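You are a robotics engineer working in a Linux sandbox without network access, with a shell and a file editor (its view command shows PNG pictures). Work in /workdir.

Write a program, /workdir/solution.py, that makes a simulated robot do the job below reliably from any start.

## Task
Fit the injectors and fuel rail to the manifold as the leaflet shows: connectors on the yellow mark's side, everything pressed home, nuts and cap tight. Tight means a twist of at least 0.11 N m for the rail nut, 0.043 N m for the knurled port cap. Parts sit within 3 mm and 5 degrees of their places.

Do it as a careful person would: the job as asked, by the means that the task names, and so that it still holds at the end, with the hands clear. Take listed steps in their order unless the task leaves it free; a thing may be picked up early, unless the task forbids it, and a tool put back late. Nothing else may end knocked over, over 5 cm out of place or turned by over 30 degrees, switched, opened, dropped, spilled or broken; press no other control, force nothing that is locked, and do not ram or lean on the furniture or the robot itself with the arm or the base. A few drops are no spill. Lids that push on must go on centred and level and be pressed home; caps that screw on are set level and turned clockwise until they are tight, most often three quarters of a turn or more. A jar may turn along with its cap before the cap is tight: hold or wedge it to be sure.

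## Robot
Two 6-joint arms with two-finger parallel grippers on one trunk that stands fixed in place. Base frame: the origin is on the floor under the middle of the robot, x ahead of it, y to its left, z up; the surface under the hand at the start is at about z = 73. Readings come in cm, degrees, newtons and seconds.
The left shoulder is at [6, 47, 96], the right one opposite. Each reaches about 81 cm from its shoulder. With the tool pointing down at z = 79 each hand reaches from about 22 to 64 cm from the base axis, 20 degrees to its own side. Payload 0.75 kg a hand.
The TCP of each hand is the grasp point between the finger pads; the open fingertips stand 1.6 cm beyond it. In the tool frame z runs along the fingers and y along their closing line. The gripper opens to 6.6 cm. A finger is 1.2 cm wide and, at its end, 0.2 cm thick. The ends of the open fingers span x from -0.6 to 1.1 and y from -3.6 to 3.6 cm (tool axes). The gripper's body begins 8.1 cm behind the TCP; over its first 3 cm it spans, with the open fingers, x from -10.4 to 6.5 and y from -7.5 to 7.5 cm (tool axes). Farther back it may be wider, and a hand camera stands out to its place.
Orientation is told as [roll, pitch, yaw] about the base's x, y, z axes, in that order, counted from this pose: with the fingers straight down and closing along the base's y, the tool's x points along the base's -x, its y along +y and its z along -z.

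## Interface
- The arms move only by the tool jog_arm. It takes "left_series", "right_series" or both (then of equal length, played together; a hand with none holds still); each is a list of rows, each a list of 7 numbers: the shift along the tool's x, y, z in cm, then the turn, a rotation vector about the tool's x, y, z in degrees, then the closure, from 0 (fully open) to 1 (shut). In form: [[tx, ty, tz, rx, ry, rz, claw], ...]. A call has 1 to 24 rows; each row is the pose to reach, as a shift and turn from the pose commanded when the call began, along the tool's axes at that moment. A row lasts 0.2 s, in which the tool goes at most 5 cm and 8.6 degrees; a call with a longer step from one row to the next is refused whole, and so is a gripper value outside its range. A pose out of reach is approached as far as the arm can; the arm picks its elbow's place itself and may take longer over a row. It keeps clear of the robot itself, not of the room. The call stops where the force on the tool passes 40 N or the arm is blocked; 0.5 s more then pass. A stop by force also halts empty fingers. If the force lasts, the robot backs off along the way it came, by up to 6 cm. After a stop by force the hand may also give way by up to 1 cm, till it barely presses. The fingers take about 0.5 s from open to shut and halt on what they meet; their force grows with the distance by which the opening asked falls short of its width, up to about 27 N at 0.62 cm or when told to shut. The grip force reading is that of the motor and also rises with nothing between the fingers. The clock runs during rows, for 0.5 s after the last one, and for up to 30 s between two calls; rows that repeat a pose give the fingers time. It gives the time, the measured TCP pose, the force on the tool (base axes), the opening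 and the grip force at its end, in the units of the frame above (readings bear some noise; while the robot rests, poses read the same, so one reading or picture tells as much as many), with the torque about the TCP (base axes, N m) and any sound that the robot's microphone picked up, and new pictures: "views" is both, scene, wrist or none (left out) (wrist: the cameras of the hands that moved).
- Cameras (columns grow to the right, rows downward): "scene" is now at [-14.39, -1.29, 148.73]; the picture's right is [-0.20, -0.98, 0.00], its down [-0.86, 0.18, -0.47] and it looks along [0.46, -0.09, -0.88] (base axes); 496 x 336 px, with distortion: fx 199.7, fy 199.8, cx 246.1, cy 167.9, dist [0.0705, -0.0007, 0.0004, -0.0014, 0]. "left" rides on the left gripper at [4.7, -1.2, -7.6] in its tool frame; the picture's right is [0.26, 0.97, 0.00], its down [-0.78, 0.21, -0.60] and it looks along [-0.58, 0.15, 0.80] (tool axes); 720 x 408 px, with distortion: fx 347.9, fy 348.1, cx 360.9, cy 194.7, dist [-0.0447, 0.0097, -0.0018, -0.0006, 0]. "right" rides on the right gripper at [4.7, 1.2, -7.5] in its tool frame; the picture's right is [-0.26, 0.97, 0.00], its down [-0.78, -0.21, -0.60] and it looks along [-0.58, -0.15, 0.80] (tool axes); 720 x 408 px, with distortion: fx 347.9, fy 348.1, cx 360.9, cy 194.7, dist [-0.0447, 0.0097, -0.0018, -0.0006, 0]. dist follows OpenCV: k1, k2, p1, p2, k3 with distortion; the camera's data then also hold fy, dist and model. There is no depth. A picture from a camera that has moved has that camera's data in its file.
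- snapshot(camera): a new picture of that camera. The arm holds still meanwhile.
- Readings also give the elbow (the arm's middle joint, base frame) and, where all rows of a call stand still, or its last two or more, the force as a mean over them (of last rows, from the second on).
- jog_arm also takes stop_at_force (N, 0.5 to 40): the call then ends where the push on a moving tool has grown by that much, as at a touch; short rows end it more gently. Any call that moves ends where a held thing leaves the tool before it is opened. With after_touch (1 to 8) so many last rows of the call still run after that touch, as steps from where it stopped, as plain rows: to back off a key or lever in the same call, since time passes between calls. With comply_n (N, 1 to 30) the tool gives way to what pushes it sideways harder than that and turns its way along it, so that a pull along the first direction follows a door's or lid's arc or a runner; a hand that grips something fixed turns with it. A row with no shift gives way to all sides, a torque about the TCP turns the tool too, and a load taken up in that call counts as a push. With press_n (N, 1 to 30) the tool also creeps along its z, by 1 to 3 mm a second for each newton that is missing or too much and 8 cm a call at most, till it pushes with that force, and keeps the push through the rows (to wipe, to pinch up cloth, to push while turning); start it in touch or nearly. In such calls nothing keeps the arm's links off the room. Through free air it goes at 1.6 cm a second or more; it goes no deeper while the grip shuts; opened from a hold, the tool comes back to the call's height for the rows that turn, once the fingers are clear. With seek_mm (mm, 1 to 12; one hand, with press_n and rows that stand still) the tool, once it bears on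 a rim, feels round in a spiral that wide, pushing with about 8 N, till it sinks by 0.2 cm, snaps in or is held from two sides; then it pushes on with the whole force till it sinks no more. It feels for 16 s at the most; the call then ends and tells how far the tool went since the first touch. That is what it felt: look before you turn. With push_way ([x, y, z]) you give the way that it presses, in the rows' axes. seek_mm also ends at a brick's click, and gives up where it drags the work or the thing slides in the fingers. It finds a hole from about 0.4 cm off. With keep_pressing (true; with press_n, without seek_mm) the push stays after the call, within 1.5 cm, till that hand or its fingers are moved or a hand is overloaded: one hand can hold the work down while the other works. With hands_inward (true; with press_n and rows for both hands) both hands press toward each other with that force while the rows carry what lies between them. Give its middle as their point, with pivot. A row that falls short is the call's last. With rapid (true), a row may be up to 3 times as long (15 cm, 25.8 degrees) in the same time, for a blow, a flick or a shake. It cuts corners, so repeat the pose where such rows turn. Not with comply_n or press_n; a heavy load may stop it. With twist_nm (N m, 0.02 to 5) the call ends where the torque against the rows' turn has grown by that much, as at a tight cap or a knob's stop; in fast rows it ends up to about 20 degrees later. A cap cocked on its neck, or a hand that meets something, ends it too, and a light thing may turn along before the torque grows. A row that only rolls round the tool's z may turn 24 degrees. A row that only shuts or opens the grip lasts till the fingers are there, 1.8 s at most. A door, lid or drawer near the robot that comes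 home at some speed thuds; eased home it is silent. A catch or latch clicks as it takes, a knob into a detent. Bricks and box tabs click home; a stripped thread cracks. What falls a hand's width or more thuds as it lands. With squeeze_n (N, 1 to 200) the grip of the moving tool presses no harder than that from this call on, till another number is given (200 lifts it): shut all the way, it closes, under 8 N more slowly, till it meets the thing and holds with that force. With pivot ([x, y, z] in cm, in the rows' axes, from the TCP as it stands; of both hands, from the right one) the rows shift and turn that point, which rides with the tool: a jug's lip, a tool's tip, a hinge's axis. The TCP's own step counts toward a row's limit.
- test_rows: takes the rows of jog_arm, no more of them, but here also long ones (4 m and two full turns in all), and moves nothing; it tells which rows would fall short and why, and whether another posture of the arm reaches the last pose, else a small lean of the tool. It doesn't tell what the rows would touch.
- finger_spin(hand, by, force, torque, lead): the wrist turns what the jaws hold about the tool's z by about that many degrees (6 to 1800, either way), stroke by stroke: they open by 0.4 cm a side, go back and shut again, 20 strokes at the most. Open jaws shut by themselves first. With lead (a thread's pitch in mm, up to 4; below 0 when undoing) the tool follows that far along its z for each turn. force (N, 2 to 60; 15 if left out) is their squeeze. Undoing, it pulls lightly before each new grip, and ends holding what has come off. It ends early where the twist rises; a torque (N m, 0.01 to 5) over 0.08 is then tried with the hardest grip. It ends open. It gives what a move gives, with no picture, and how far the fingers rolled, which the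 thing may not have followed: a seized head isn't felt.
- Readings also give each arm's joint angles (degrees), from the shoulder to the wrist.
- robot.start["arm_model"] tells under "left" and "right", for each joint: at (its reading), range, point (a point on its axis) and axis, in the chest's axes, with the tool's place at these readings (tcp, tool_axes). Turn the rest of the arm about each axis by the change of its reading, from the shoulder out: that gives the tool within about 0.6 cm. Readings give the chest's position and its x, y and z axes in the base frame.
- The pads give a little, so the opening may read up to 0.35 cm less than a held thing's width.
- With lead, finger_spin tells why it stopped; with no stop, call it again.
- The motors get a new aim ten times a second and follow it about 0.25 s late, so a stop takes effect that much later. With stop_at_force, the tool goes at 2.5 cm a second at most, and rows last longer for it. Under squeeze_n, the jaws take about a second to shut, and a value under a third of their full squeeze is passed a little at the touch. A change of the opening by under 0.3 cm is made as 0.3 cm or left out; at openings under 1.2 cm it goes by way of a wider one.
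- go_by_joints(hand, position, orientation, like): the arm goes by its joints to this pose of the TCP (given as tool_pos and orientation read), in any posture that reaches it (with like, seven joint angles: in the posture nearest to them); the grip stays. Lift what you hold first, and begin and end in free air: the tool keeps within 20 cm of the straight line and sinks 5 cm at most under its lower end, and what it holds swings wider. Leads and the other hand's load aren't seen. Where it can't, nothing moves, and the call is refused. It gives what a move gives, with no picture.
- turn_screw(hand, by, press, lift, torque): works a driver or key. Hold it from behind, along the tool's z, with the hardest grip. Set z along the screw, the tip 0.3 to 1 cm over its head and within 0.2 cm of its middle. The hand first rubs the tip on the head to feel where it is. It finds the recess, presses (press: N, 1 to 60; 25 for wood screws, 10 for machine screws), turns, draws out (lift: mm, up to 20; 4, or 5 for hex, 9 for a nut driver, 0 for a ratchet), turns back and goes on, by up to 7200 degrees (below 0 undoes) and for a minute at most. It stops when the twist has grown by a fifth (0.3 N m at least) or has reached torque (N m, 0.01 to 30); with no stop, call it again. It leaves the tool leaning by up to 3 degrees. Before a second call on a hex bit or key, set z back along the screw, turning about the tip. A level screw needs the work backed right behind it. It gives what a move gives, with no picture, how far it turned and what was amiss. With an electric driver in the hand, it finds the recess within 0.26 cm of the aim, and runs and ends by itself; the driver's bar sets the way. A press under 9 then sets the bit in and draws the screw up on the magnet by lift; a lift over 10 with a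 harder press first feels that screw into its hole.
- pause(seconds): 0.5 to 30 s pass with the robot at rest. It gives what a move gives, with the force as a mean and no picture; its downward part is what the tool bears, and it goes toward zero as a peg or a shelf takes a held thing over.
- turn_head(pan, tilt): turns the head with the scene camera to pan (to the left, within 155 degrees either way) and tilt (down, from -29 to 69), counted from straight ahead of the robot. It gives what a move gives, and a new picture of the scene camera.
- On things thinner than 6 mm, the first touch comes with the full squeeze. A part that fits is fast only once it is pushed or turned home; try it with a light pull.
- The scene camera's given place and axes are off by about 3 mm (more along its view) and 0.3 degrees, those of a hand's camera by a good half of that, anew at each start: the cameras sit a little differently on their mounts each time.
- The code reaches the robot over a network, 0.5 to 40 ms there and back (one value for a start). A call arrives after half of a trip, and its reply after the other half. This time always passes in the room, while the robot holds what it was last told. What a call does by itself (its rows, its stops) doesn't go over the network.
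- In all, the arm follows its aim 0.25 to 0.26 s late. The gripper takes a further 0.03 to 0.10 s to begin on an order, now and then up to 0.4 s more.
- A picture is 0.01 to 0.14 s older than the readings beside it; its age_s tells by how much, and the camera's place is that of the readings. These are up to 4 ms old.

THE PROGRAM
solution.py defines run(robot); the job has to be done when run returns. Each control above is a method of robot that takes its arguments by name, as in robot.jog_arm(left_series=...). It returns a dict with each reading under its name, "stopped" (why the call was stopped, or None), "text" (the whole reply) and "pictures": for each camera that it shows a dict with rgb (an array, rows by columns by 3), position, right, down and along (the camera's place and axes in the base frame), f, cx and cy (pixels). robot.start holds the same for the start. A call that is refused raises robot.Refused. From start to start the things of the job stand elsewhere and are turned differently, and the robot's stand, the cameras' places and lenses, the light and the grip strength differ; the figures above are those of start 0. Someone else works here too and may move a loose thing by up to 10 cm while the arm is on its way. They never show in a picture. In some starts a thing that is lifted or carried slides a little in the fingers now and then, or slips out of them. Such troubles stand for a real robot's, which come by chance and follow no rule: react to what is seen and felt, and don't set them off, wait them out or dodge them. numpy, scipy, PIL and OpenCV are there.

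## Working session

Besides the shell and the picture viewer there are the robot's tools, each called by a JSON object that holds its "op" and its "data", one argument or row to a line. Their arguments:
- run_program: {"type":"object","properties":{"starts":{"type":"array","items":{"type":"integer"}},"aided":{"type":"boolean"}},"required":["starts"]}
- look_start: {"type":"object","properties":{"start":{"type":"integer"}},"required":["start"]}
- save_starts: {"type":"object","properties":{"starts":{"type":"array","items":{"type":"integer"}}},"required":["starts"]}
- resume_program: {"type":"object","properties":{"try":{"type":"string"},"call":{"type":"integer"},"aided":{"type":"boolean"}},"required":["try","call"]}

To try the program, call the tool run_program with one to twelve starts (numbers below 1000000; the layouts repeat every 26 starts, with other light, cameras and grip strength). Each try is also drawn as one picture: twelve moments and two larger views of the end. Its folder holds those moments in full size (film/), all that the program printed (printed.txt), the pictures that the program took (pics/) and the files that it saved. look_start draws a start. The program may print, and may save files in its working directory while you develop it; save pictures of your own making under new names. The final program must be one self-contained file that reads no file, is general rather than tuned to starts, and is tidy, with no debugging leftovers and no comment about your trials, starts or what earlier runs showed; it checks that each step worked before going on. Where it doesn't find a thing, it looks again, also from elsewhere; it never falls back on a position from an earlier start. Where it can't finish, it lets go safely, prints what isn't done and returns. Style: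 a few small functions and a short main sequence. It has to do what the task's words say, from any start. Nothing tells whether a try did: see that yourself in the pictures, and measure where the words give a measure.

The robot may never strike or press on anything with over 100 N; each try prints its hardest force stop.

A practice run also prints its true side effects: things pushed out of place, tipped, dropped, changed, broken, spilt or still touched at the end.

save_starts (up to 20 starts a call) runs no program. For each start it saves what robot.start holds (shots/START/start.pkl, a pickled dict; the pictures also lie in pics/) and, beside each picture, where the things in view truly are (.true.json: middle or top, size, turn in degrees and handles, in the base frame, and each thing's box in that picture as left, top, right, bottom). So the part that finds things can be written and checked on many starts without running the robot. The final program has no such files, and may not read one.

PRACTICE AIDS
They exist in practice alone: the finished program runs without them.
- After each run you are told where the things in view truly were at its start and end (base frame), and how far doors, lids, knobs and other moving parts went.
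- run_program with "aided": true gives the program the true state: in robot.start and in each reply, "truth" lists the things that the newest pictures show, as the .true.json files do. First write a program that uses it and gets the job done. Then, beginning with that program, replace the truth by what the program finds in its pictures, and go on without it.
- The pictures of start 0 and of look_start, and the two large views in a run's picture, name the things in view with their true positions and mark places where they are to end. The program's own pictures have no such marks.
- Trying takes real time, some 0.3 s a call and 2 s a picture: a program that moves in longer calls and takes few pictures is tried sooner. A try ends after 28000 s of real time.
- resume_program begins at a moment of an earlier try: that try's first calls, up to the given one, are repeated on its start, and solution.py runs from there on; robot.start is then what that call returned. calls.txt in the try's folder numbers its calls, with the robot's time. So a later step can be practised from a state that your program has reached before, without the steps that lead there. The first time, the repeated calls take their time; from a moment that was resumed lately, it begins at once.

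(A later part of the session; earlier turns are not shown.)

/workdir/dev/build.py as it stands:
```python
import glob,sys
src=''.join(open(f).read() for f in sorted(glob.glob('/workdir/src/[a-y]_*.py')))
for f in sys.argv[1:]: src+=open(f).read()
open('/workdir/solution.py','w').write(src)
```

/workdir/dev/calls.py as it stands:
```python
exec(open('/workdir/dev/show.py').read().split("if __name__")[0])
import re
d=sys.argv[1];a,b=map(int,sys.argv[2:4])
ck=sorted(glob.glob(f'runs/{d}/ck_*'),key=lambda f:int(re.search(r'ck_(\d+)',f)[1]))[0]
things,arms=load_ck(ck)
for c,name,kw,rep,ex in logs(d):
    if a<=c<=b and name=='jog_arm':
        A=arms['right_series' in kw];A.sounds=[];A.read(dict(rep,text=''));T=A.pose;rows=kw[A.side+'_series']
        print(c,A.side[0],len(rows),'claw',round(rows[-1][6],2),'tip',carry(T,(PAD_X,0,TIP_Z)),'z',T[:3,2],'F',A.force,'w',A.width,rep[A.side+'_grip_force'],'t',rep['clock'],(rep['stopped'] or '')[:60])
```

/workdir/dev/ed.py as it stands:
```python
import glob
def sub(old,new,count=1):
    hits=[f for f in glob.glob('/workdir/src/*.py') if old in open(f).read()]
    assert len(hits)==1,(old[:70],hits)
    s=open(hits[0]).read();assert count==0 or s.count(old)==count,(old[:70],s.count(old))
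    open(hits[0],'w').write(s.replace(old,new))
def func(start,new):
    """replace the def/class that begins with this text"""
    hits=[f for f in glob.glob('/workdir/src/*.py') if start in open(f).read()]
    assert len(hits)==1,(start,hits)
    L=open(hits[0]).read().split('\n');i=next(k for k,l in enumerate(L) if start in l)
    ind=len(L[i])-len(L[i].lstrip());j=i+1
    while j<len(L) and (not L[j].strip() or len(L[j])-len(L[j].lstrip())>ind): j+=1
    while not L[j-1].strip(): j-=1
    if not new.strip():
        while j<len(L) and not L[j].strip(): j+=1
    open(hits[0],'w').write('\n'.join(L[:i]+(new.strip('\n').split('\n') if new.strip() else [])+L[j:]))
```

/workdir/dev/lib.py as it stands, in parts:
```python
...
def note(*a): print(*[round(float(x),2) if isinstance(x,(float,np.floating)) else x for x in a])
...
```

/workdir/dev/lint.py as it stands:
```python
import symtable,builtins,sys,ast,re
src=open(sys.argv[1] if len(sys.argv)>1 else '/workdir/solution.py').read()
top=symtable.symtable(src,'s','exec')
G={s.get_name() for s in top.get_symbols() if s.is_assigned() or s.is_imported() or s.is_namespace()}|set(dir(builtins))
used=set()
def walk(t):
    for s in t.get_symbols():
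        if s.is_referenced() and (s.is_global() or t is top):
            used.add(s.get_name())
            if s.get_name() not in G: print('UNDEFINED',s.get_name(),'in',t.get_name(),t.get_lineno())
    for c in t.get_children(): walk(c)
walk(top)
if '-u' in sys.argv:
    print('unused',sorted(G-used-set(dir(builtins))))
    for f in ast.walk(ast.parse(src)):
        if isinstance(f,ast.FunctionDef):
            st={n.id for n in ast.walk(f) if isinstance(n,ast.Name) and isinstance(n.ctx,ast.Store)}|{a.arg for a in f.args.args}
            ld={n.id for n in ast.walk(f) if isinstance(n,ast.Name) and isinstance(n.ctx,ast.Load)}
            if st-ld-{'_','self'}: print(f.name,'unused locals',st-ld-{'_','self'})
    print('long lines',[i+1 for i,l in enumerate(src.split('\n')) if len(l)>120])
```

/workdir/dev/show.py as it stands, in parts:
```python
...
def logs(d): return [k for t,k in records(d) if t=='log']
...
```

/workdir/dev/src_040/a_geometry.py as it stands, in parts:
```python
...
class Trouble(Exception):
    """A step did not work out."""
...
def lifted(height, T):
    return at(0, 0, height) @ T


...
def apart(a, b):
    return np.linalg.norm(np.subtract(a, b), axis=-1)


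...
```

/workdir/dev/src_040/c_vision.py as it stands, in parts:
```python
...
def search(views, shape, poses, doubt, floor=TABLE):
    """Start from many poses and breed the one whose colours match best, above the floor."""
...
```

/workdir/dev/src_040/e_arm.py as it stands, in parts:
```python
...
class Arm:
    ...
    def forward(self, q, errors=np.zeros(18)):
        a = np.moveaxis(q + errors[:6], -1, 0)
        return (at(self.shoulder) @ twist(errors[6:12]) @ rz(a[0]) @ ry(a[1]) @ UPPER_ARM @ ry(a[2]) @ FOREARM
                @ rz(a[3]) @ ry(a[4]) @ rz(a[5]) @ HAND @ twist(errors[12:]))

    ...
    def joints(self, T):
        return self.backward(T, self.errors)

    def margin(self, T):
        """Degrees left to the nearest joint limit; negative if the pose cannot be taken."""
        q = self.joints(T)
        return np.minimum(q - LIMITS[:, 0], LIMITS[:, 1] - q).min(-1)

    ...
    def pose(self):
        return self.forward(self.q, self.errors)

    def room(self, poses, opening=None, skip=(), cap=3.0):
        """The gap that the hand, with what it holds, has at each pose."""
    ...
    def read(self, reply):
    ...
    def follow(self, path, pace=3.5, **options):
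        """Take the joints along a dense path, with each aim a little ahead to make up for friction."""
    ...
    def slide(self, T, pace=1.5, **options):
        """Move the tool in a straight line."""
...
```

{"op": "run_program", "data": {
  "starts": [54,58,59,60,62,63,64,65,67,69,72,78],
  "aided": true
}}

```text
start 54: the program ran to its end; ended at 2514 s after 1577 calls; force stops 0; side effects: none; picture: runs/041_start54/film.png
truly, at the start (base frame, cm): orange injector seal middle [31.0, 11.5, 73.5], turned -48.0 degrees; orange injector seal middle [62.4, 20.4, 73.5], turned -122.0 degrees; orange injector seal middle [72.8, 34.6, 73.5], turned -98.0 degrees; orange injector seal middle [43.1, 20.9, 73.5], turned 72.0 degrees; rail spacer middle [66.7, -27.3, 74.2], turned 27.0 degrees; rail spacer middle [45.1, -35.8, 74.2], turned -26.0 degrees; red fuel rail middle [38.4, -13.0, 75.3], turned -68.0 degrees; tested injector middle [36.2, 18.1, 73.9], turned -110.0 degrees; tested injector middle [43.4, 28.6, 73.9], turned 34.0 degrees; tested injector middle [62.1, 12.7, 73.9], turned 85.0 degrees; tested injector middle [40.5, 42.7, 73.9], turned -175.0 degrees; rail nut middle [61.3, -29.3, 73.5], turned 34.0 degrees; rail nut middle [33.4, -38.8, 73.5], turned 131.0 degrees; pressure regulator middle [62.1, -5.2, 75.1], turned -178.0 degrees; knurled port cap middle [38.5, -36.1, 73.8], turned 151.0 degrees
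truly, at the end (base frame, cm): orange injector seal middle [46.5, -1.0, 77.4], turned 31.0 degrees; orange injector seal middle [46.5, 7.0, 77.4], turned 50.0 degrees; rail spacer middle [50.7, 3.0, 83.3], turned 19.0 degrees; red fuel rail middle [48.6, -4.1, 84.2], turned -90.0 degrees; tested injector middle [45.5, 7.0, 79.6], turned -90.0 degrees; tested injector middle [45.5, -1.0, 79.6], turned -89.0 degrees; tested injector middle [45.5, -17.0, 79.6], turned -90.0 degrees; rail nut middle [50.7, 3.0, 85.5], turned 117.0 degrees; pressure regulator middle [46.4, -19.3, 87.7], turned 113.0 degrees; knurled port cap middle [46.5, 9.3, 86.3], turned 144.0 degrees
All parts are fitted.

start 58: the program ran to its end; ended at 2572 s after 1624 calls; force stops 0; side effects: none; picture: runs/041_start58/film.png
truly, at the start (base frame, cm): orange injector seal middle [39.3, 13.5, 73.5], turned -103.0 degrees; orange injector seal middle [61.5, 37.4, 73.5], turned -31.0 degrees; orange injector seal middle [32.3, 21.4, 73.5], turned 105.0 degrees; orange injector seal middle [36.2, 20.2, 73.5], turned 68.0 degrees; rail spacer middle [49.1, -33.7, 74.2], turned 15.0 degrees; rail spacer middle [48.3, -37.9, 74.2], turned -171.0 degrees; red fuel rail middle [34.9, -9.0, 75.3], turned -72.0 degrees; tested injector middle [44.1, 40.9, 73.9], turned 94.0 degrees; tested injector middle [69.1, 18.1, 73.9], turned 107.0 degrees; tested injector middle [35.1, 29.9, 73.9], turned 43.0 degrees; tested injector middle [30.9, 15.0, 73.9], turned 150.0 degrees; rail nut middle [38.8, -35.5, 73.5], turned 61.0 degrees; rail nut middle [31.7, -42.5, 73.5], turned -134.0 degrees; pressure regulator middle [38.2, 23.6, 75.1], turned -131.0 degrees; drilled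 board middle [48.0, 22.5, 74.2], turned -90.0 degrees
truly, at the end (base frame, cm): orange injector seal middle [41.5, 2.0, 77.4], turned -161.0 degrees; orange injector seal middle [41.5, -22.0, 77.4], turned 91.0 degrees; orange injector seal middle [41.5, -14.0, 77.4], turned 10.0 degrees; orange injector seal middle [41.5, -6.0, 77.4], turned -39.0 degrees; red fuel rail middle [43.6, -9.1, 84.2], turned -90.0 degrees; tested injector middle [40.5, -22.0, 79.6], turned -91.0 degrees; tested injector middle [40.5, -6.0, 79.6], turned -90.0 degrees; tested injector middle [40.5, -14.0, 79.6], turned -89.0 degrees; tested injector middle [40.5, 2.0, 79.6], turned -91.0 degrees; rail nut middle [45.7, -2.0, 85.5], turned 127.0 degrees; pressure regulator middle [41.5, -24.3, 87.7], turned -51.0 degrees; knurled port cap middle [41.5, 4.3, 86.3], turned -3.0 degrees
Trouble: the regulator slipped from the fingers
All parts are fitted.

start 59: the program ran to its end; ended at 2565 s after 1547 calls; force stops 2, the hardest at 56 N; side effects: none; picture: runs/041_start59/film.png
truly, at the start (base frame, cm): orange injector seal middle [32.2, -0.8, 73.5], turned 95.0 degrees; orange injector seal middle [56.5, 9.9, 73.5], turned 120.0 degrees; orange injector seal middle [37.9, 21.0, 73.5], turned 0.0 degrees; orange injector seal middle [32.6, 37.6, 73.5], turned 151.0 degrees; rail spacer middle [55.1, -13.7, 74.2], turned 52.0 degrees; rail spacer middle [49.9, -30.9, 74.2], turned -145.0 degrees; red fuel rail middle [30.5, -23.6, 75.3], turned -96.0 degrees; tested injector middle [43.5, 36.0, 73.9], turned -62.0 degrees; tested injector middle [62.9, 27.7, 73.9], turned -55.0 degrees; tested injector middle [30.1, 10.9, 73.9], turned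 115.0 degrees; tested injector middle [29.3, 25.3, 73.9], turned -39.0 degrees; rail nut middle [41.5, -50.2, 73.5], turned -33.0 degrees; pressure regulator middle [37.1, 33.3, 75.1], turned -99.0 degrees; knurled port cap middle [40.2, -28.9, 73.8], turned 23.0 degrees; drilled board middle [48.0, 22.5, 74.2], turned -90.0 degrees
truly, at the end (base frame, cm): orange injector seal middle [41.5, 2.0, 77.4], turned -171.0 degrees; orange injector seal middle [41.5, -6.0, 77.4], turned 139.0 degrees; orange injector seal middle [41.5, -14.0, 77.4], turned -96.0 degrees; orange injector seal middle [41.5, -22.0, 77.4], turned -72.0 degrees; rail spacer middle [45.7, -2.1, 83.3], turned 96.0 degrees; rail spacer middle [45.7, -18.0, 83.3], turned 90.0 degrees; red fuel rail middle [43.6, -9.1, 84.2], turned -90.0 degrees; tested injector middle [40.5, -22.0, 79.6], turned -89.0 degrees; tested injector middle [40.5, -14.0, 79.6], turned -91.0 degrees; tested injector middle [40.5, 2.0, 79.6], turned -90.0 degrees; tested injector middle [40.5, -6.0, 79.6], turned -89.0 degrees; rail nut middle [45.7, -18.0, 85.5], turned -109.0 degrees; rail nut middle [45.7, -2.0, 85.5], turned 78.0 degrees; pressure regulator middle [41.4, -24.3, 87.7], turned -172.0 degrees; knurled port cap middle [41.5, 4.3, 86.3], turned 81.0 degrees
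Trouble: the right arm was stopped: stopped in row 22 (right hand): the force on the tool passed its limit at 56 N (the readings are from after the stop); the commanded pose is now the measured one
Trouble: the right arm was stopped: stopped in row 21 (right hand): the force on the tool passed its limit at 54 N (the readings are from after the stop); the commanded pose is now the measured one
All parts are fitted.

start 60: the program ran to its end; ended at 2487 s after 1587 calls; force stops 0; side effects: none; picture: runs/041_start60/film.png
truly, at the start (base frame, cm): orange injector seal middle [34.2, 14.3, 73.5], turned 27.0 degrees; orange injector seal middle [45.6, 23.0, 73.5], turned 158.0 degrees; orange injector seal middle [25.2, 11.5, 73.5], turned -102.0 degrees; orange injector seal middle [58.7, 10.6, 73.5], turned 68.0 degrees; rail spacer middle [32.8, -37.1, 74.2], turned 31.0 degrees; rail spacer middle [31.1, -49.4, 74.2], turned -16.0 degrees; red fuel rail middle [27.1, -8.7, 75.3], turned 78.0 degrees; tested injector middle [63.6, -6.8, 73.9], turned -26.0 degrees; tested injector middle [39.0, -1.2, 73.9], turned 91.0 degrees; tested injector middle [58.3, -17.3, 73.9], turned -18.0 degrees; tested injector middle [55.7, -2.2, 73.9], turned 146.0 degrees; rail nut middle [27.6, -35.3, 73.5], turned 8.0 degrees; rail nut middle [26.9, -31.0, 73.5], turned 50.0 degrees; pressure regulator middle [53.2, 15.4, 75.1], turned 71.0 degrees; knurled port cap middle [38.0, -56.2, 73.8], turned 83.0 degrees; drilled board middle [48.0, 7.5, 74.2], turned -90.0 degrees
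truly, at the end (base frame, cm): orange injector seal middle [41.5, -29.0, 77.4], turned -7.0 degrees; orange injector seal middle [41.5, -21.1, 77.4], turned 173.0 degrees; red fuel rail middle [43.6, -24.1, 84.2], turned -90.0 degrees; tested injector middle [40.5, -37.0, 79.6], turned -90.0 degrees; tested injector middle [40.5, -13.0, 79.6], turned -92.0 degrees; tested injector middle [40.5, -21.0, 79.6], turned -91.0 degrees; tested injector middle [40.5, -29.0, 79.6], turned -90.0 degrees; pressure regulator middle [41.5, -39.3, 87.7], turned -11.0 degrees; knurled port cap middle [41.5, -10.7, 86.3], turned -119.0 degrees
All parts are fitted.

start 62: the program ran to its end; ended at 2507 s after 1535 calls; force stops 0; side effects: none; picture: runs/041_start62/film.png
truly, at the start (base frame, cm): orange injector seal middle [46.2, 27.3, 73.5], turned -69.0 degrees; orange injector seal middle [35.3, 22.6, 73.5], turned -51.0 degrees; orange injector seal middle [31.0, 20.3, 73.5], turned 54.0 degrees; orange injector seal middle [45.6, 20.7, 73.5], turned 100.0 degrees; rail spacer middle [62.0, -21.4, 74.2], turned 111.0 degrees; rail spacer middle [54.2, -44.7, 74.2], turned -123.0 degrees; red fuel rail middle [39.1, -2.4, 75.3], turned -97.0 degrees; tested injector middle [66.0, 30.5, 73.9], turned -34.0 degrees; tested injector middle [35.7, 39.2, 73.9], turned 61.0 degrees; tested injector middle [57.6, 43.7, 73.9], turned 6.0 degrees; tested injector middle [61.3, 12.3, 73.9], turned -20.0 degrees; rail nut middle [34.3, -22.5, 73.5], turned 2.0 degrees; pressure regulator middle [45.2, 40.0, 75.1], turned 36.0 degrees; knurled port cap middle [30.9, -16.8, 73.8], turned -121.0 degrees; drilled board middle [53.0, 27.5, 74.2],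 turned -90.0 degrees
truly, at the end (base frame, cm): orange injector seal middle [46.5, 7.0, 77.4], turned 134.0 degrees; red fuel rail middle [48.6, -4.1, 84.2], turned -90.0 degrees; tested injector middle [45.5, -9.0, 79.6], turned -91.0 degrees; tested injector middle [45.5, 7.0, 79.6], turned -90.0 degrees; tested injector middle [45.5, -17.0, 79.6], turned -90.0 degrees; tested injector middle [45.5, -1.0, 79.6], turned -90.0 degrees; pressure regulator middle [46.4, -19.3, 87.7], turned -144.0 degrees; knurled port cap middle [46.5, 9.3, 86.3], turned 13.0 degrees
All parts are fitted.

start 63: the program ran to its end; ended at 2406 s after 1509 calls; force stops 0; side effects: none; picture: runs/041_start63/film.png
truly, at the start (base frame, cm): orange injector seal middle [36.3, 33.1, 73.5], turned 17.0 degrees; orange injector seal middle [57.1, 7.6, 73.5], turned -49.0 degrees; orange injector seal middle [57.2, -11.9, 73.5], turned 14.0 degrees; rail spacer middle [46.9, -40.5, 74.2], turned 128.0 degrees; rail spacer middle [63.1, -46.2, 74.2], turned 18.0 degrees; red fuel rail middle [29.7, -14.1, 75.3], turned -90.0 degrees; tested injector middle [37.1, 15.4, 73.9], turned -115.0 degrees; tested injector middle [54.8, 17.3, 73.9], turned 74.0 degrees; tested injector middle [27.7, 10.8, 73.9], turned 127.0 degrees; tested injector middle [55.1, 1.4, 74.1], turned 93.0 degrees; rail nut middle [23.5, -21.5, 73.5], turned 77.0 degrees; rail nut middle [31.8, -36.1, 73.5], turned 79.0 degrees; pressure regulator middle [30.8, 8.1, 75.0], turned -18.0 degrees; knurled port cap middle [57.7, -35.8, 73.8], turned 52.0 degrees; drilled board middle [48.0, 17.5, 74.2], turned -90.0 degrees; leaflet middle [71.5, -2.0, 86.3], turned -95.0 degrees
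truly, at the end (base frame, cm): orange injector seal middle [41.5, -27.0, 77.4], turned 110.0 degrees; orange injector seal middle [41.5, -19.0, 77.4], turned -175.0 degrees; orange injector seal middle [41.5, -3.0, 77.4], turned 19.0 degrees; red fuel rail middle [43.6, -14.1, 84.2], turned -90.0 degrees; tested injector middle [40.5, -19.0, 79.6], turned -90.0 degrees; tested injector middle [40.5, -27.0, 79.6], turned -91.0 degrees; tested injector middle [40.5, -11.0, 79.6], turned -89.0 degrees; tested injector middle [40.5, -3.0, 79.6], turned -89.0 degrees; pressure regulator middle [41.5, -29.3, 87.7], turned 77.0 degrees
All parts are fitted.

start 64: the program ran to its end; ended at 2515 s after 1534 calls; force stops 0; side effects: none; picture: runs/041_start64/film.png
truly, at the start (base frame, cm): orange injector seal middle [26.8, -2.9, 73.5], turned 178.0 degrees; orange injector seal middle [31.5, 16.6, 73.5], turned -177.0 degrees; orange injector seal middle [66.0, 21.4, 73.5], turned -75.0 degrees; orange injector seal middle [35.9, 17.0, 73.5], turned -18.0 degrees; rail spacer middle [32.7, -58.4, 74.2], turned 179.0 degrees; rail spacer middle [38.7, -46.5, 74.2], turned -66.0 degrees; red fuel rail middle [29.6, -33.7, 75.3], turned -101.0 degrees; tested injector middle [26.2, 4.2, 73.9], turned 3.0 degrees; tested injector middle [42.5, 6.1, 73.9], turned -171.0 degrees; tested injector middle [32.1, -7.8, 73.9], turned -31.0 degrees; tested injector middle [53.7, -5.2, 73.9], turned -129.0 degrees; rail nut middle [43.2, -42.9, 73.5], turned -159.0 degrees; pressure regulator middle [50.2, 22.9, 75.1], turned -180.0 degrees; knurled port cap middle [49.8, -56.3, 73.8], turned -130.0 degrees; drilled board middle [48.0, 7.5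, 74.2], turned -90.0 degrees
truly, at the end (base frame, cm): orange injector seal middle [41.5, -29.1, 77.4], turned 68.0 degrees; orange injector seal middle [41.5, -21.1, 77.4], turned -37.0 degrees; red fuel rail middle [43.6, -24.1, 84.2], turned -90.0 degrees; tested injector middle [40.5, -37.0, 79.6], turned -90.0 degrees; tested injector middle [40.5, -29.0, 79.6], turned -90.0 degrees; tested injector middle [40.5, -13.0, 79.6], turned -91.0 degrees; tested injector middle [40.5, -21.0, 79.6], turned -90.0 degrees; rail nut middle [45.7, -33.0, 85.5], turned 53.0 degrees; pressure regulator middle [41.4, -39.3, 87.7], turned -179.0 degrees; knurled port cap middle [41.4, -10.7, 86.3], turned -36.0 degrees
All parts are fitted.

start 65: the program ran to its end; ended at 2475 s after 1579 calls; force stops 1, the hardest at 58 N; side effects: none; picture: runs/041_start65/film.png
truly, at the start (base frame, cm): orange injector seal middle [55.3, 18.9, 73.5], turned 106.0 degrees; orange injector seal middle [27.4, 0.0, 73.5], turned 120.0 degrees; orange injector seal middle [54.1, 1.4, 73.5], turned 72.0 degrees; orange injector seal middle [29.7, 6.2, 73.5], turned -22.0 degrees; rail spacer middle [35.9, -22.2, 74.2], turned -13.0 degrees; rail spacer middle [30.0, -50.0, 74.2], turned 80.0 degrees; red fuel rail middle [29.7, -24.1, 75.3], turned -90.0 degrees; tested injector middle [41.2, 9.2, 74.1], turned -64.0 degrees; tested injector middle [46.4, -8.3, 74.5], turned 94.0 degrees; tested injector middle [55.0, 26.2, 73.9], turned 90.0 degrees; tested injector middle [37.5, 12.1, 73.8], turned 78.0 degrees; rail nut middle [23.6, -32.8, 73.5], turned 21.0 degrees; rail nut middle [54.9, -29.0, 73.5], turned 99.0 degrees; pressure regulator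 middle [37.1, -1.3, 75.1], turned 126.0 degrees; knurled port cap middle [35.3, -49.8, 73.8], turned -116.0 degrees; drilled board middle [48.0, 7.5, 74.2], turned -90.0 degrees
truly, at the end (base frame, cm): orange injector seal middle [41.5, -21.0, 77.4], turned 160.0 degrees; orange injector seal middle [41.5, -29.0, 77.4], turned 111.0 degrees; red fuel rail middle [43.6, -24.1, 84.2], turned -90.0 degrees; tested injector middle [40.5, -21.0, 79.6], turned -90.0 degrees; tested injector middle [40.5, -13.0, 79.6], turned -89.0 degrees; tested injector middle [40.5, -37.0, 79.6], turned -89.0 degrees; tested injector middle [40.5, -29.0, 79.6], turned -91.0 degrees; pressure regulator middle [41.5, -39.3, 87.7], turned 165.0 degrees; knurled port cap middle [41.5, -10.7, 86.3], turned 80.0 degrees
Trouble: the right arm was stopped: stopped in row 18 (right hand): the force on the tool passed its limit at 58 N (the readings are from after the stop); the commanded pose is now the measured one
All parts are fitted.

start 67: the program ran to its end; ended at 3116 s after 1943 calls; force stops 0; side effects: none; picture: runs/041_start67/film.png
truly, at the start (base frame, cm): orange injector seal middle [57.7, 49.2, 73.5], turned 24.0 degrees; orange injector seal middle [44.2, 16.8, 73.5], turned -160.0 degrees; orange injector seal middle [54.7, 38.7, 73.5], turned 71.0 degrees; rail spacer middle [67.9, -42.3, 74.2], turned 13.0 degrees; rail spacer middle [46.8, -35.6, 74.2], turned -43.0 degrees; red fuel rail middle [43.7, -3.1, 75.3], turned -92.0 degrees; tested injector middle [45.0, 42.7, 73.9], turned 100.0 degrees; tested injector middle [53.2, 31.8, 73.9], turned -85.0 degrees; tested injector middle [65.5, 50.3, 73.9], turned 130.0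 degrees; tested injector middle [48.3, 23.4, 73.9], turned -115.0 degrees; rail nut middle [37.0, -22.1, 73.5], turned -41.0 degrees; pressure regulator middle [70.0, 27.3, 75.1], turned -147.0 degrees; knurled port cap middle [52.2, -11.8, 73.8], turned 146.0 degrees; drilled board middle [63.0, 32.5, 74.2], turned -90.0 degrees
truly, at the end (base frame, cm): red fuel rail middle [58.6, 0.9, 84.2], turned -90.0 degrees; tested injector middle [55.5, -12.0, 79.6], turned -91.0 degrees; tested injector middle [55.5, 4.0, 79.6], turned -90.0 degrees; tested injector middle [55.5, 12.0, 79.6], turned -90.0 degrees; tested injector middle [55.5, -4.0, 79.6], turned -92.0 degrees; rail nut middle [60.7, 8.0, 85.5], turned 39.0 degrees; pressure regulator middle [56.4, -14.3, 87.7], turned -105.0 degrees; knurled port cap middle [56.5, 14.3, 86.3], turned -148.0 degrees
Trouble: the regulator slipped from the fingers
All parts are fitted.

start 69: the program ran to its end; ended at 2509 s after 1580 calls; force stops 0; side effects: none; picture: runs/041_start69/film.png
truly, at the start (base frame, cm): orange injector seal middle [53.6, 12.5, 73.5], turned -17.0 degrees; orange injector seal middle [24.9, 50.3, 73.5], turned 141.0 degrees; orange injector seal middle [32.4, 23.7, 73.5], turned 93.0 degrees; orange injector seal middle [37.0, 44.5, 73.5], turned -155.0 degrees; rail spacer middle [55.0, -11.7, 74.2], turned -96.0 degrees; rail spacer middle [40.2, -24.7, 74.2], turned 26.0 degrees; red fuel rail middle [23.5, -3.8, 75.3], turned 87.0 degrees; tested injector middle [57.4, 27.2, 73.9], turned -103.0 degrees; tested injector middle [48.8, 51.8, 73.9], turned 123.0 degrees; tested injector middle [28.5, 33.7, 73.9], turned 62.0 degrees; tested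 injector middle [32.5, -3.1, 74.2], turned 162.0 degrees; rail nut middle [42.4, -33.7, 73.5], turned -7.0 degrees; rail nut middle [35.1, -37.6, 73.5], turned -28.0 degrees; pressure regulator middle [35.6, 23.1, 75.1], turned 4.0 degrees; knurled port cap middle [39.7, -18.1, 73.8], turned 140.0 degrees; drilled board middle [43.0, 32.5, 74.2], turned -90.0 degrees
truly, at the end (base frame, cm): orange injector seal middle [36.5, 4.0, 77.4], turned -20.0 degrees; orange injector seal middle [36.5, 12.0, 77.4], turned 18.0 degrees; rail spacer middle [40.7, 8.0, 83.3], turned -82.0 degrees; red fuel rail middle [38.6, 0.9, 84.2], turned -90.0 degrees; tested injector middle [35.5, -4.0, 79.6], turned -90.0 degrees; tested injector middle [35.5, 12.0, 79.6], turned -91.0 degrees; tested injector middle [35.5, 4.0, 79.6], turned -90.0 degrees; tested injector middle [35.5, -12.0, 79.6], turned -91.0 degrees; rail nut middle [40.7, 8.0, 85.5], turned -81.0 degrees; pressure regulator middle [36.5, -14.3, 87.7], turned 131.0 degrees; knurled port cap middle [36.5, 14.3, 86.3], turned -97.0 degrees; drilled board middle [43.0, 32.5, 74.2], turned -90.0 degrees
Trouble: the injector slipped from the fingers
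All parts are fitted.

start 72: the program ran to its end; ended at 2399 s after 1482 calls; force stops 0; side effects: none; picture: runs/041_start72/film.png
truly, at the start (base frame, cm): orange injector seal middle [32.7, 8.1, 73.5], turned -135.0 degrees; orange injector seal middle [34.2, 12.7, 73.5], turned -101.0 degrees; orange injector seal middle [38.8, 25.3, 73.5], turned -170.0 degrees; rail spacer middle [49.7, -33.5, 74.2], turned 107.0 degrees; rail spacer middle [35.6, -7.8, 74.2], turned 26.0 degrees; red fuel rail middle [26.9, -21.0, 75.3], turned -95.0 degrees; tested injector middle [59.3, 11.7, 73.9], turned -153.0 degrees; tested injector middle [54.5, 21.7, 73.9], turned 70.0 degrees; tested injector middle [55.5, -20.5, 73.9], turned 148.0 degrees; tested injector middle [55.5, 2.6, 73.9], turned -12.0 degrees; rail nut middle [41.8, -41.4, 73.5], turned -77.0 degrees; rail nut middle [41.6, -47.7, 73.5], turned -113.0 degrees; pressure regulator middle [30.3, 30.4, 75.1], turned 4.0 degrees; knurled port cap middle [35.9, -40.6, 73.8], turned 113.0 degrees; drilled board middle [48.0, 17.5, 74.2], turned -90.0 degrees
truly, at the end (base frame, cm): orange injector seal middle [41.5, -27.0, 77.4], turned -81.0 degrees; orange injector seal middle [41.5, -11.0, 77.4], turned -167.0 degrees; orange injector seal middle [41.5, -19.0, 77.4], turned 141.0 degrees; rail spacer middle [45.7, -7.0, 83.3], turned 21.0 degrees; red fuel rail middle [43.6, -14.1, 84.2], turned -90.0 degrees; tested injector middle [40.5, -19.0, 79.6], turned -90.0 degrees; tested injector middle [40.5, -27.0, 79.6], turned -90.0 degrees; tested injector middle [40.5, -11.0, 79.6], turned -90.0 degrees; tested injector middle [40.5, -3.0, 79.6], turned -90.0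 degrees; rail nut middle [45.7, -7.0, 85.5], turned 5.0 degrees; pressure regulator middle [41.5, -29.3, 87.7], turned 0.0 degrees
All parts are fitted.

start 78: the program ran to its end; ended at 2605 s after 1664 calls; force stops 1, the hardest at 40 N; side effects: none; picture: runs/041_start78/film.png
truly, at the start (base frame, cm): orange injector seal middle [60.0, 28.0, 73.5], turned 131.0 degrees; orange injector seal middle [43.3, 33.1, 73.5], turned -151.0 degrees; orange injector seal middle [33.9, 38.0, 73.5], turned 87.0 degrees; orange injector seal middle [36.6, 25.7, 73.5], turned 62.0 degrees; rail spacer middle [39.1, 0.3, 74.2], turned 111.0 degrees; rail spacer middle [54.2, -47.1, 74.2], turned -170.0 degrees; red fuel rail middle [31.6, -6.9, 75.3], turned -91.0 degrees; tested injector middle [55.3, 13.2, 74.1], turned 17.0 degrees; tested injector middle [33.8, 16.5, 73.9], turned 26.0 degrees; tested injector middle [67.6, 31.3, 73.9], turned 122.0 degrees; tested injector middle [62.8, 41.2, 73.9], turned -62.0 degrees; rail nut middle [60.4, -26.1, 73.5], turned -149.0 degrees; rail nut middle [49.3, -28.5, 73.5], turned 35.0 degrees; pressure regulator middle [48.0, 16.7, 75.0], turned 168.0 degrees; knurled port cap middle [39.8, -15.3, 73.8], turned 169.0 degrees; drilled board middle [53.0, 27.5, 74.2], turned -90.0 degrees
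truly, at the end (base frame, cm): orange injector seal middle [46.5, 7.0, 77.3], turned 50.0 degrees; orange injector seal middle [46.5, -9.0, 77.4], turned 116.0 degrees; orange injector seal middle [46.5, -17.0, 77.4], turned 148.0 degrees; orange injector seal middle [46.5, -1.0, 77.4], turned 142.0 degrees; rail spacer middle [50.7, 3.0, 83.3], turned 126.0 degrees; red fuel rail middle [48.6, -4.2, 84.2], turned -90.0 degrees; tested injector middle [45.5, -1.0, 79.6], turned -89.0 degrees; tested injector middle [45.5, 7.0, 79.6], turned -90.0 degrees; tested injector middle [45.5, -9.0, 79.6], turned -91.0 degrees; tested injector middle [45.5, -17.0, 79.6], turned -91.0 degrees; rail nut middle [50.7, 3.0, 85.5], turned -128.0 degrees; pressure regulator middle [46.5, -19.4, 87.7], turned -113.0 degrees; knurled port cap middle [46.5, 9.2, 86.3], turned -148.0 degrees
Trouble: the rail slipped from the fingers
All parts are fitted.
```

```bash
cd /workdir; cat > dev/verify.py <<'EOF'
import re,glob,sys
Z=dict(seal=(76.8,77.9),injector=(76.1,83.1),spacer=(82.0,84.5),rail=(81.8,86.5),nut=(85.0,86.0),regulator=(85.1,90.3),cap=(85.5,87.0))
for f in sorted(sum([glob.glob(f'/workdir/runs/{b}*/notes.txt') for b in sys.argv[1:]],[])):
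    n=0;bad=[];T=open(f).read()
    for m in re.finditer(r'\[(\d+)\] DONE (\w+) \| true \[.*?\] z \[(\S+), (\S+)\] tilt (\d+) yaw (\S+)',T):
        n+=1;k=m[2]
        if abs(float(m[3])-Z[k][0])>0.15 or abs(float(m[4])-Z[k][1])>0.15 or int(m[5])>2 or k in('injector','rail') and abs(float(m[6])+90)>2.5: bad.append(m[0])
    print(f[14:26],n,'snaps',T.count('snap'),'pops',T.count('pop'),set(re.findall(r'heard: (\w+)',T))-{'snap','pop'},bad)
EOF
python3 dev/verify.py 039 041; for s in 59 65; do echo == $s; grep -B3 -A3 "jog_arm.*passed its limit" runs/041_start$s/notes.txt | grep -v "TROUBLE\|CHECKP" | cut -c1-170; done
```

```text
039_start53/ 15 snaps 5 pops 0 set() []
039_start55/ 15 snaps 5 pops 0 set() []
039_start56/ 15 snaps 5 pops 0 set() []
039_start57/ 15 snaps 5 pops 0 set() []
039_start59/ 0 snaps 0 pops 0 set() []
039_start61/ 15 snaps 5 pops 0 set() []
039_start65/ 0 snaps 0 pops 0 set() []
039_start66/ 15 snaps 5 pops 0 set() []
039_start68/ 15 snaps 5 pops 0 set() []
039_start69/ 0 snaps 0 pops 0 set() []
039_start71/ 15 snaps 5 pops 0 set() ['[268] DONE seal | true [46.5, -6.0] z [76.8, 78.1] tilt 5 yaw 86']
039_start75/ 15 snaps 5 pops 0 set() ['[280] DONE seal | true [46.5, 4.0] z [76.8, 78.0] tilt 3 yaw -39']
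041_start54/ 15 snaps 5 pops 0 set() []
041_start58/ 15 snaps 5 pops 0 set() ['[197] DONE seal | true [41.5, 2.0] z [76.8, 78.1] tilt 5 yaw -161', '[429] DONE seal | true [41.5, -22.0] z [76.8, 78.2] tilt 7 yaw 91']
041_start59/ 15 snaps 5 pops 0 set() ['[283] DONE seal | true [41.5, -6.0] z [76.8, 78.0] tilt 3 yaw 140', '[353] DONE seal | true [41.5, -14.0] z [76.7, 78.3] tilt 13 yaw -96']
041_start60/ 15 snaps 5 pops 0 set() []
041_start62/ 15 snaps 5 pops 0 set() ['[209] DONE seal | true [46.5, -1.0] z [76.8, 78.0] tilt 4 yaw 141', '[340] DONE seal | true [46.5, 7.0] z [76.8, 78.1] tilt 5 yaw 135']
041_start63/ 15 snaps 5 pops 0 set() []
041_start64/ 15 snaps 5 pops 0 set() []
041_start65/ 15 snaps 5 pops 0 set() ['[321] DONE seal | true [41.5, -21.0] z [76.8, 78.1] tilt 5 yaw 159']
041_start67/ 15 snaps 5 pops 0 set() []
041_start69/ 15 snaps 5 pops 0 set() ['[345] DONE seal | true [36.5, 12.0] z [76.8, 78.1] tilt 6 yaw 18']
041_start72/ 15 snaps 5 pops 0 set() ['[198] DONE seal | true [41.5, -3.0] z [76.8, 78.0] tilt 4 yaw -106', '[261] DONE seal | true [41.5, -11.0] z [76.8, 78.0] tilt 4 yaw -167']
041_start78/ 15 snaps 5 pops 0 set() []
== 59
[759] inspect injector [0.37] [35.35 12.39 73.89] 89.73 | true [32.8, 9.0] z [73.0, 74.7] tilt 90 yaw 112 mine-true [-0.   0.9  0. ]
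[759] plan injector right direct cost 0.27 0.44 pitch 52.5 top True hold w1.25s0.0
[761] travel room 0.46 0.26
[762]    ! jog_arm stopped in row 22 (right hand): the force on the tool passed its limit at 56 N (the readings are from after the stop); 
[769] inspect injector [0.43] [35.4  12.4  73.91] 89.83 | true [32.8, 9.0] z [73.0, 74.7] tilt 90 yaw 112 mine-true [-0.   0.9  0. ]
[769] plan injector right direct cost 0.35 0.55 pitch 52.5 top True hold w1.25s0.0
[770] travel room 0.44 0.25
[771]    ! jog_arm stopped in row 21 (right hand): the force on the tool passed its limit at 54 N (the readings are from after the stop); 
[779] inspect injector [0.42] [35.4  12.37 73.92] 89.81 | true [32.8, 9.0] z [73.0, 74.7] tilt 90 yaw 112 mine-true [-0.   0.8  0. ]
== 65
[849] inspect injector [0.48] [38.67  7.33 73.87] 89.38 | true [35.3, 5.2] z [73.0, 74.7] tilt 90 yaw -62 mine-true [ 0.3 -0.   0. ]
[849] plan injector right direct cost 0.17 0.45 pitch 45.0 top True hold w1.25s0.0
[850] travel room -0.3 -0.5
[851]    ! jog_arm stopped in row 18 (right hand): the force on the tool passed its limit at 58 N (the readings are from after the stop); 
[858] inspect injector [0.46] [38.61  7.3  73.93] 89.91 | true [35.3, 5.2] z [73.0, 74.7] tilt 90 yaw -62 mine-true [ 0.2 -0.1  0. ]
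```

```bash
cd /workdir; cat > dev/endtilt.py <<'EOF'
exec(open('/workdir/dev/show.py').read().split("if __name")[0])
for d in sorted(sum([glob.glob(f'/workdir/runs/{b}*') for b in sys.argv[1:]],[])):
    last={}
    for n,nm,kw,rep,extra in logs(d.split('/')[-1]):
        for t in rep.get('truth',[]):
            if t['foot_top_z'][0]>75.9 and t['foot_top_z'][0]<86 and n>1000: last[t['name'].split()[-1],round(t['centre'][0]/2),round(t['centre'][1]/2+.25)]=(n,t['tilt'],t['foot_top_z'])
    N=max([v[0] for v in last.values()],default=0)
    print(d[14:],[(k[0][:3],v[1]) for k,v in sorted(last.items()) if v[0]>N-130 and v[1]>0], sorted({tuple(v[2]) for k,v in last.items() if k[0]=='seal'}))
EOF
python3 dev/endtilt.py 039 041 | cut -c1-200;  python3 dev/calls.py 041_start59 759 763 | cut -c1-130; python3 dev/calls.py 041_start65 849 852 | cut -c1-130
```

```text
039_start53 [('sea', 1)] [(76.8, 77.9)]
039_start55 [('cap', 1)] [(76.8, 77.9)]
039_start56 [('cap', 1)] [(76.8, 77.9)]
039_start57 [('cap', 1), ('sea', 1)] [(76.8, 77.9)]
039_start59 [] []
039_start61 [] [(76.8, 77.9)]
039_start65 [] []
039_start66 [] [(76.8, 77.9)]
039_start68 [] [(76.8, 77.9)]
039_start69 [] []
039_start71 [('sea', 1), ('sea', 1)] [(76.8, 77.9)]
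039_start75 [('sea', 1), ('sea', 1)] [(76.8, 77.9)]
041_start54 [('cap', 1), ('cap', 1)] [(76.8, 77.9)]
041_start58 [('cap', 1), ('cap', 15), ('sea', 1)] [(76.8, 77.9)]
041_start59 [('cap', 1), ('sea', 1)] [(76.8, 77.9)]
041_start60 [('sea', 1), ('sea', 1)] [(76.8, 77.9)]
041_start62 [('sea', 1)] [(76.8, 77.9)]
041_start63 [('sea', 1), ('sea', 1), ('sea', 1)] [(76.8, 77.9)]
041_start64 [('cap', 1)] [(76.8, 77.9)]
041_start65 [('cap', 1)] [(76.8, 77.9)]
041_start67 [] [(76.8, 77.9)]
041_start69 [('sea', 1)] [(76.8, 77.9)]
041_start72 [('cap', 1), ('sea', 1), ('sea', 1), ('sea', 1)] [(76.8, 77.9)]
041_start78 [] [(76.8, 77.9)]
760 l 14 claw 0.0 tip [45.04 34.28 99.4 ] z [-0.07  0.19 -0.98] F [13.7 -6.1  1. ] w 6.6 0.1 t 1161.9 
761 l 14 claw 0.0 tip [ 26.62  55.   101.28] z [ 0.01 -0.02 -1.  ] F [7.6 2.2 5.2] w 6.6 0.0 t 1165.2 
762 r 24 claw 0.66 tip [40.69 -5.05 82.63] z [ 0.56  0.17 -0.81] F [-2.3 -1.5  4.1] w 2.33 2.4 t 1170.0 stopped in row 22 (right h
763 r 21 claw 0.0 tip [ 27.2  -54.92 101.11] z [ 0.01  0.02 -1.  ] F [ 8.7 -3.2  2.7] w 6.6 0.0 t 1174.8 
850 l 21 claw 0.0 tip [ 26.54  54.9  101.13] z [ 0.01 -0.02 -1.  ] F [8.8 3.4 2.9] w 6.59 0.1 t 1232.7 
851 r 24 claw 0.66 tip [ 47.22 -18.88  86.92] z [ 0.66 -0.16 -0.73] F [-3.2  1.2  5.8] w 2.11 0.0 t 1236.8 stopped in row 18 (righ
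852 r 2 claw 0.66 tip [ 47.33 -18.75  88.22] z [ 0.66 -0.16 -0.74] F [-0.2 -0.2 -8.2] w 2.21 0.0 t 1237.8 
```

```bash
cd /workdir; cat > /tmp/e.py <<'EOF'
exec(open('dev/ed.py').read())
func("    def travel", '''    def route(self, T, opening):
        """A path of the joints to a pose, lifted over whatever is in the way; only its ends come close to things."""
        goal, ends, routes = self.joints(T), np.array([self.pose, T]), []
        at_ends = self.room(ends, opening)
        for bend, up, down in sorted(product((0, 1), range(6), range(6)), key=sum):
            lift = 7 * np.array([0, -1, bend, 0, 0, 0])
            stops = [self.q, self.q + up * lift, goal + down * lift, goal]
            path = np.concatenate([np.linspace(a, b, int(np.abs(b - a).max() / 1.5) + 2)[1:]
                                   for a, b in zip(stops, stops[1:])])
            poses = self.forward(path, self.errors)
            need = (at_ends + 0.15 * apart(poses[:, None, :3, 3], ends[:, :3, 3])).min(1, initial=2.5) - 0.2
            spare = (self.room(poses, opening) - need) / np.maximum(need - 0.3, 0.1)
            if spare.min() > 0:
                return path
            routes.append((path, spare.min()))
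        path, spare = max(routes, key=score_of)
        note("travel room", spare, at_ends)
        if spare < -1:
            raise Trouble(f"the {self.side} arm has no free way")
        return path

    def travel(self, T, opening=None):
        """Rise clear of things, then go to a pose by the joints."""
        opening = opening or self.opening
        rises = lifted(np.arange(0, 13, 1.5), self.pose)
        rises = rises[:max(1, np.argmin(np.r_[self.margin(rises) > -3, False]))]
        k = self.room(rises, max(self.opening, opening), cap=1.5).round(2).argmax()
        if k:
            self.slide(rises[k])
        path, self.opening = self.route(T, opening), opening
        self.follow(path, 2.5 if self.held else 3.5)
        if apart(self.pose[:3, 3], T[:3, 3]) > 3:
            raise Trouble(f"the {self.side} arm fell short of its goal")
''')
EOF
python3 /tmp/e.py; cat > dev/slips.py <<'EOF'
exec(open('/workdir/dev/show.py').read().split("if __name")[0])
import re
for d in sorted(sum([glob.glob(f'/workdir/runs/{b}*') for b in sys.argv[1:]],[])):
    try: T=open(d+'/notes.txt').read()
    except OSError: continue
    ms=list(re.finditer(r'\[(\d+)\] TROUBLE the (\w+) slipped',T))
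    if not ms: continue
    L=logs(d.split('/')[-1])
    for m in ms:
        n,k=int(m[1]),m[2];rest=T[m.end():]
        i=re.search(r'\] (?:inspect|check seat) '+k+r'.*?true (.*?) yaw',rest);dn=re.search(r'\[(\d+)\] DONE '+k,rest)
        M=re.search(r'overview \[\s*(\S+)\s+(\S+)',T)
        rep=[l for l in L if l[0]==n][0];side='left' if 'left_series' in rep[2] else 'right'
        print(d[14:],n,k,'M',M and M.groups(),'hand',np.round(rep[3][side+'_tool_pos']),'then',i and i[1],'done',dn and dn[1])
EOF
python3 dev/slips.py 033 034 036 038 039 041
```

```text
034_start10 1096 nut M ('47.51', '-5.49') hand [50.  3. 90.] then [50.7, 3.0] z [85.8, 86.8] tilt 0 done 1249
034_start14 1076 rail M ('41.64', '5.59') hand [33. -8. 85.] then [30.8, -11.8] z [73.0, 77.7] tilt 0 done None
034_start14 1097 rail M ('41.64', '5.59') hand [ 35.  -5. 102.] then [34.7, -7.2] z [73.0, 79.5] tilt 90 done None
034_start20 671 injector M ('42.', '-14.64') hand [49.  7. 82.] then [54.5, 21.7] z [73.0, 74.7] tilt 90 done 787
034_start20 1460 regulator M ('42.', '-14.64') hand [ 40. -29.  87.] then [65.0, -43.9] z [71.1, 78.9] tilt 135 done 1630
034_start5 1031 nut M ('56.95', '0.31') hand [60. -8. 90.] then [60.7, -8.0] z [85.7, 86.7] tilt 0 done 1262
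036_start27 437 injector M ('46.7', '0.51') hand [63. 10. 78.] then [62.7, 20.3] z [73.0, 74.7] tilt 90 done 523
036_start29 1000 rail M ('41.92', '-14.49') hand [ 57. -33.  80.] then [60.1, -26.7] z [73.0, 79.5] tilt 90 done 1194
036_start29 1082 rail M ('41.92', '-14.49') hand [ 53. -48.  80.] then [57.4, -45.5] z [73.0, 79.5] tilt 90 done 1194
036_start38 589 injector M ('42.03', '-24.97') hand [35. -3. 83.] then [42.5, 6.1] z [73.0, 74.7] tilt 90 done 667
036_start38 952 rail M ('42.03', '-24.97') hand [ 35. -29.  86.] then [32.9, -30.0] z [73.0, 77.7] tilt 0 done None
036_start38 975 rail M ('42.03', '-24.97') hand [ 34. -27.  91.] then [29.1, -26.3] z [72.7, 77.7] tilt 179 done None
036_start45 424 seal M ('47.26', '-9.71') hand [ 47. -23.  80.] then [46.5, -22.0] z [76.3, 79.0] tilt 85 done 478
036_start49 453 injector M ('46.4', '-0.33') hand [47. 25. 78.] then [47.5, 34.9] z [73.0, 74.7] tilt 90 done 529
036_start52 1451 regulator M ('46.96', '-4.77') hand [ 48. -36.  88.] then [64.0, -33.3] z [71.5, 78.9] tilt 45 done 1515
041_start58 1374 regulator M ('41.44', '-9.62') hand [39. 23. 79.] then [32.7, 28.3] z [72.3, 78.0] tilt 90 done 1474
041_start67 1713 regulator M ('57.47', '0.58') hand [70. 27. 79.] then [69.6, 28.0] z [72.4, 77.8] tilt 90 done 1798
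041_start69 431 injector M ('37.08', '-0.48') hand [30. -6. 78.] then [28.5, 33.7] z [73.0, 74.7] tilt 90 done 569
041_start78 994 rail M ('47.4', '-5.') hand [29. -8. 78.] then [31.5, -6.9] z [73.0, 77.7] tilt 0 done 1084
```

```bash
cd /workdir && cat dev/go.sh && dev/go.sh && wc -l src/* && ls
```

```text
#!/bin/bash
# go.sh [run call [steps]]
cd /workdir; python3 dev/build.py dev/devtail.py
if [ -n "$3" ]; then echo "STATE['steps']=$3" >> solution.py; fi
python3 -m py_compile solution.py; python3 dev/lint.py
if [ -n "$1" ]; then ls /workdir/runs/$1*/ck_$2.pkl | tee dev/resume.txt; fi
  105 src/a_geometry.py
  245 src/b_shapes.py
  215 src/c_vision.py
  277 src/d_kinds.py
  360 src/e_arm.py
  157 src/f_bench.py
  153 src/g_plan.py
  340 src/h_handle.py
  110 src/i_steps.py
 1962 total
__pycache__
dev
pics
runs
shots
solution.py
src
start0
v
```

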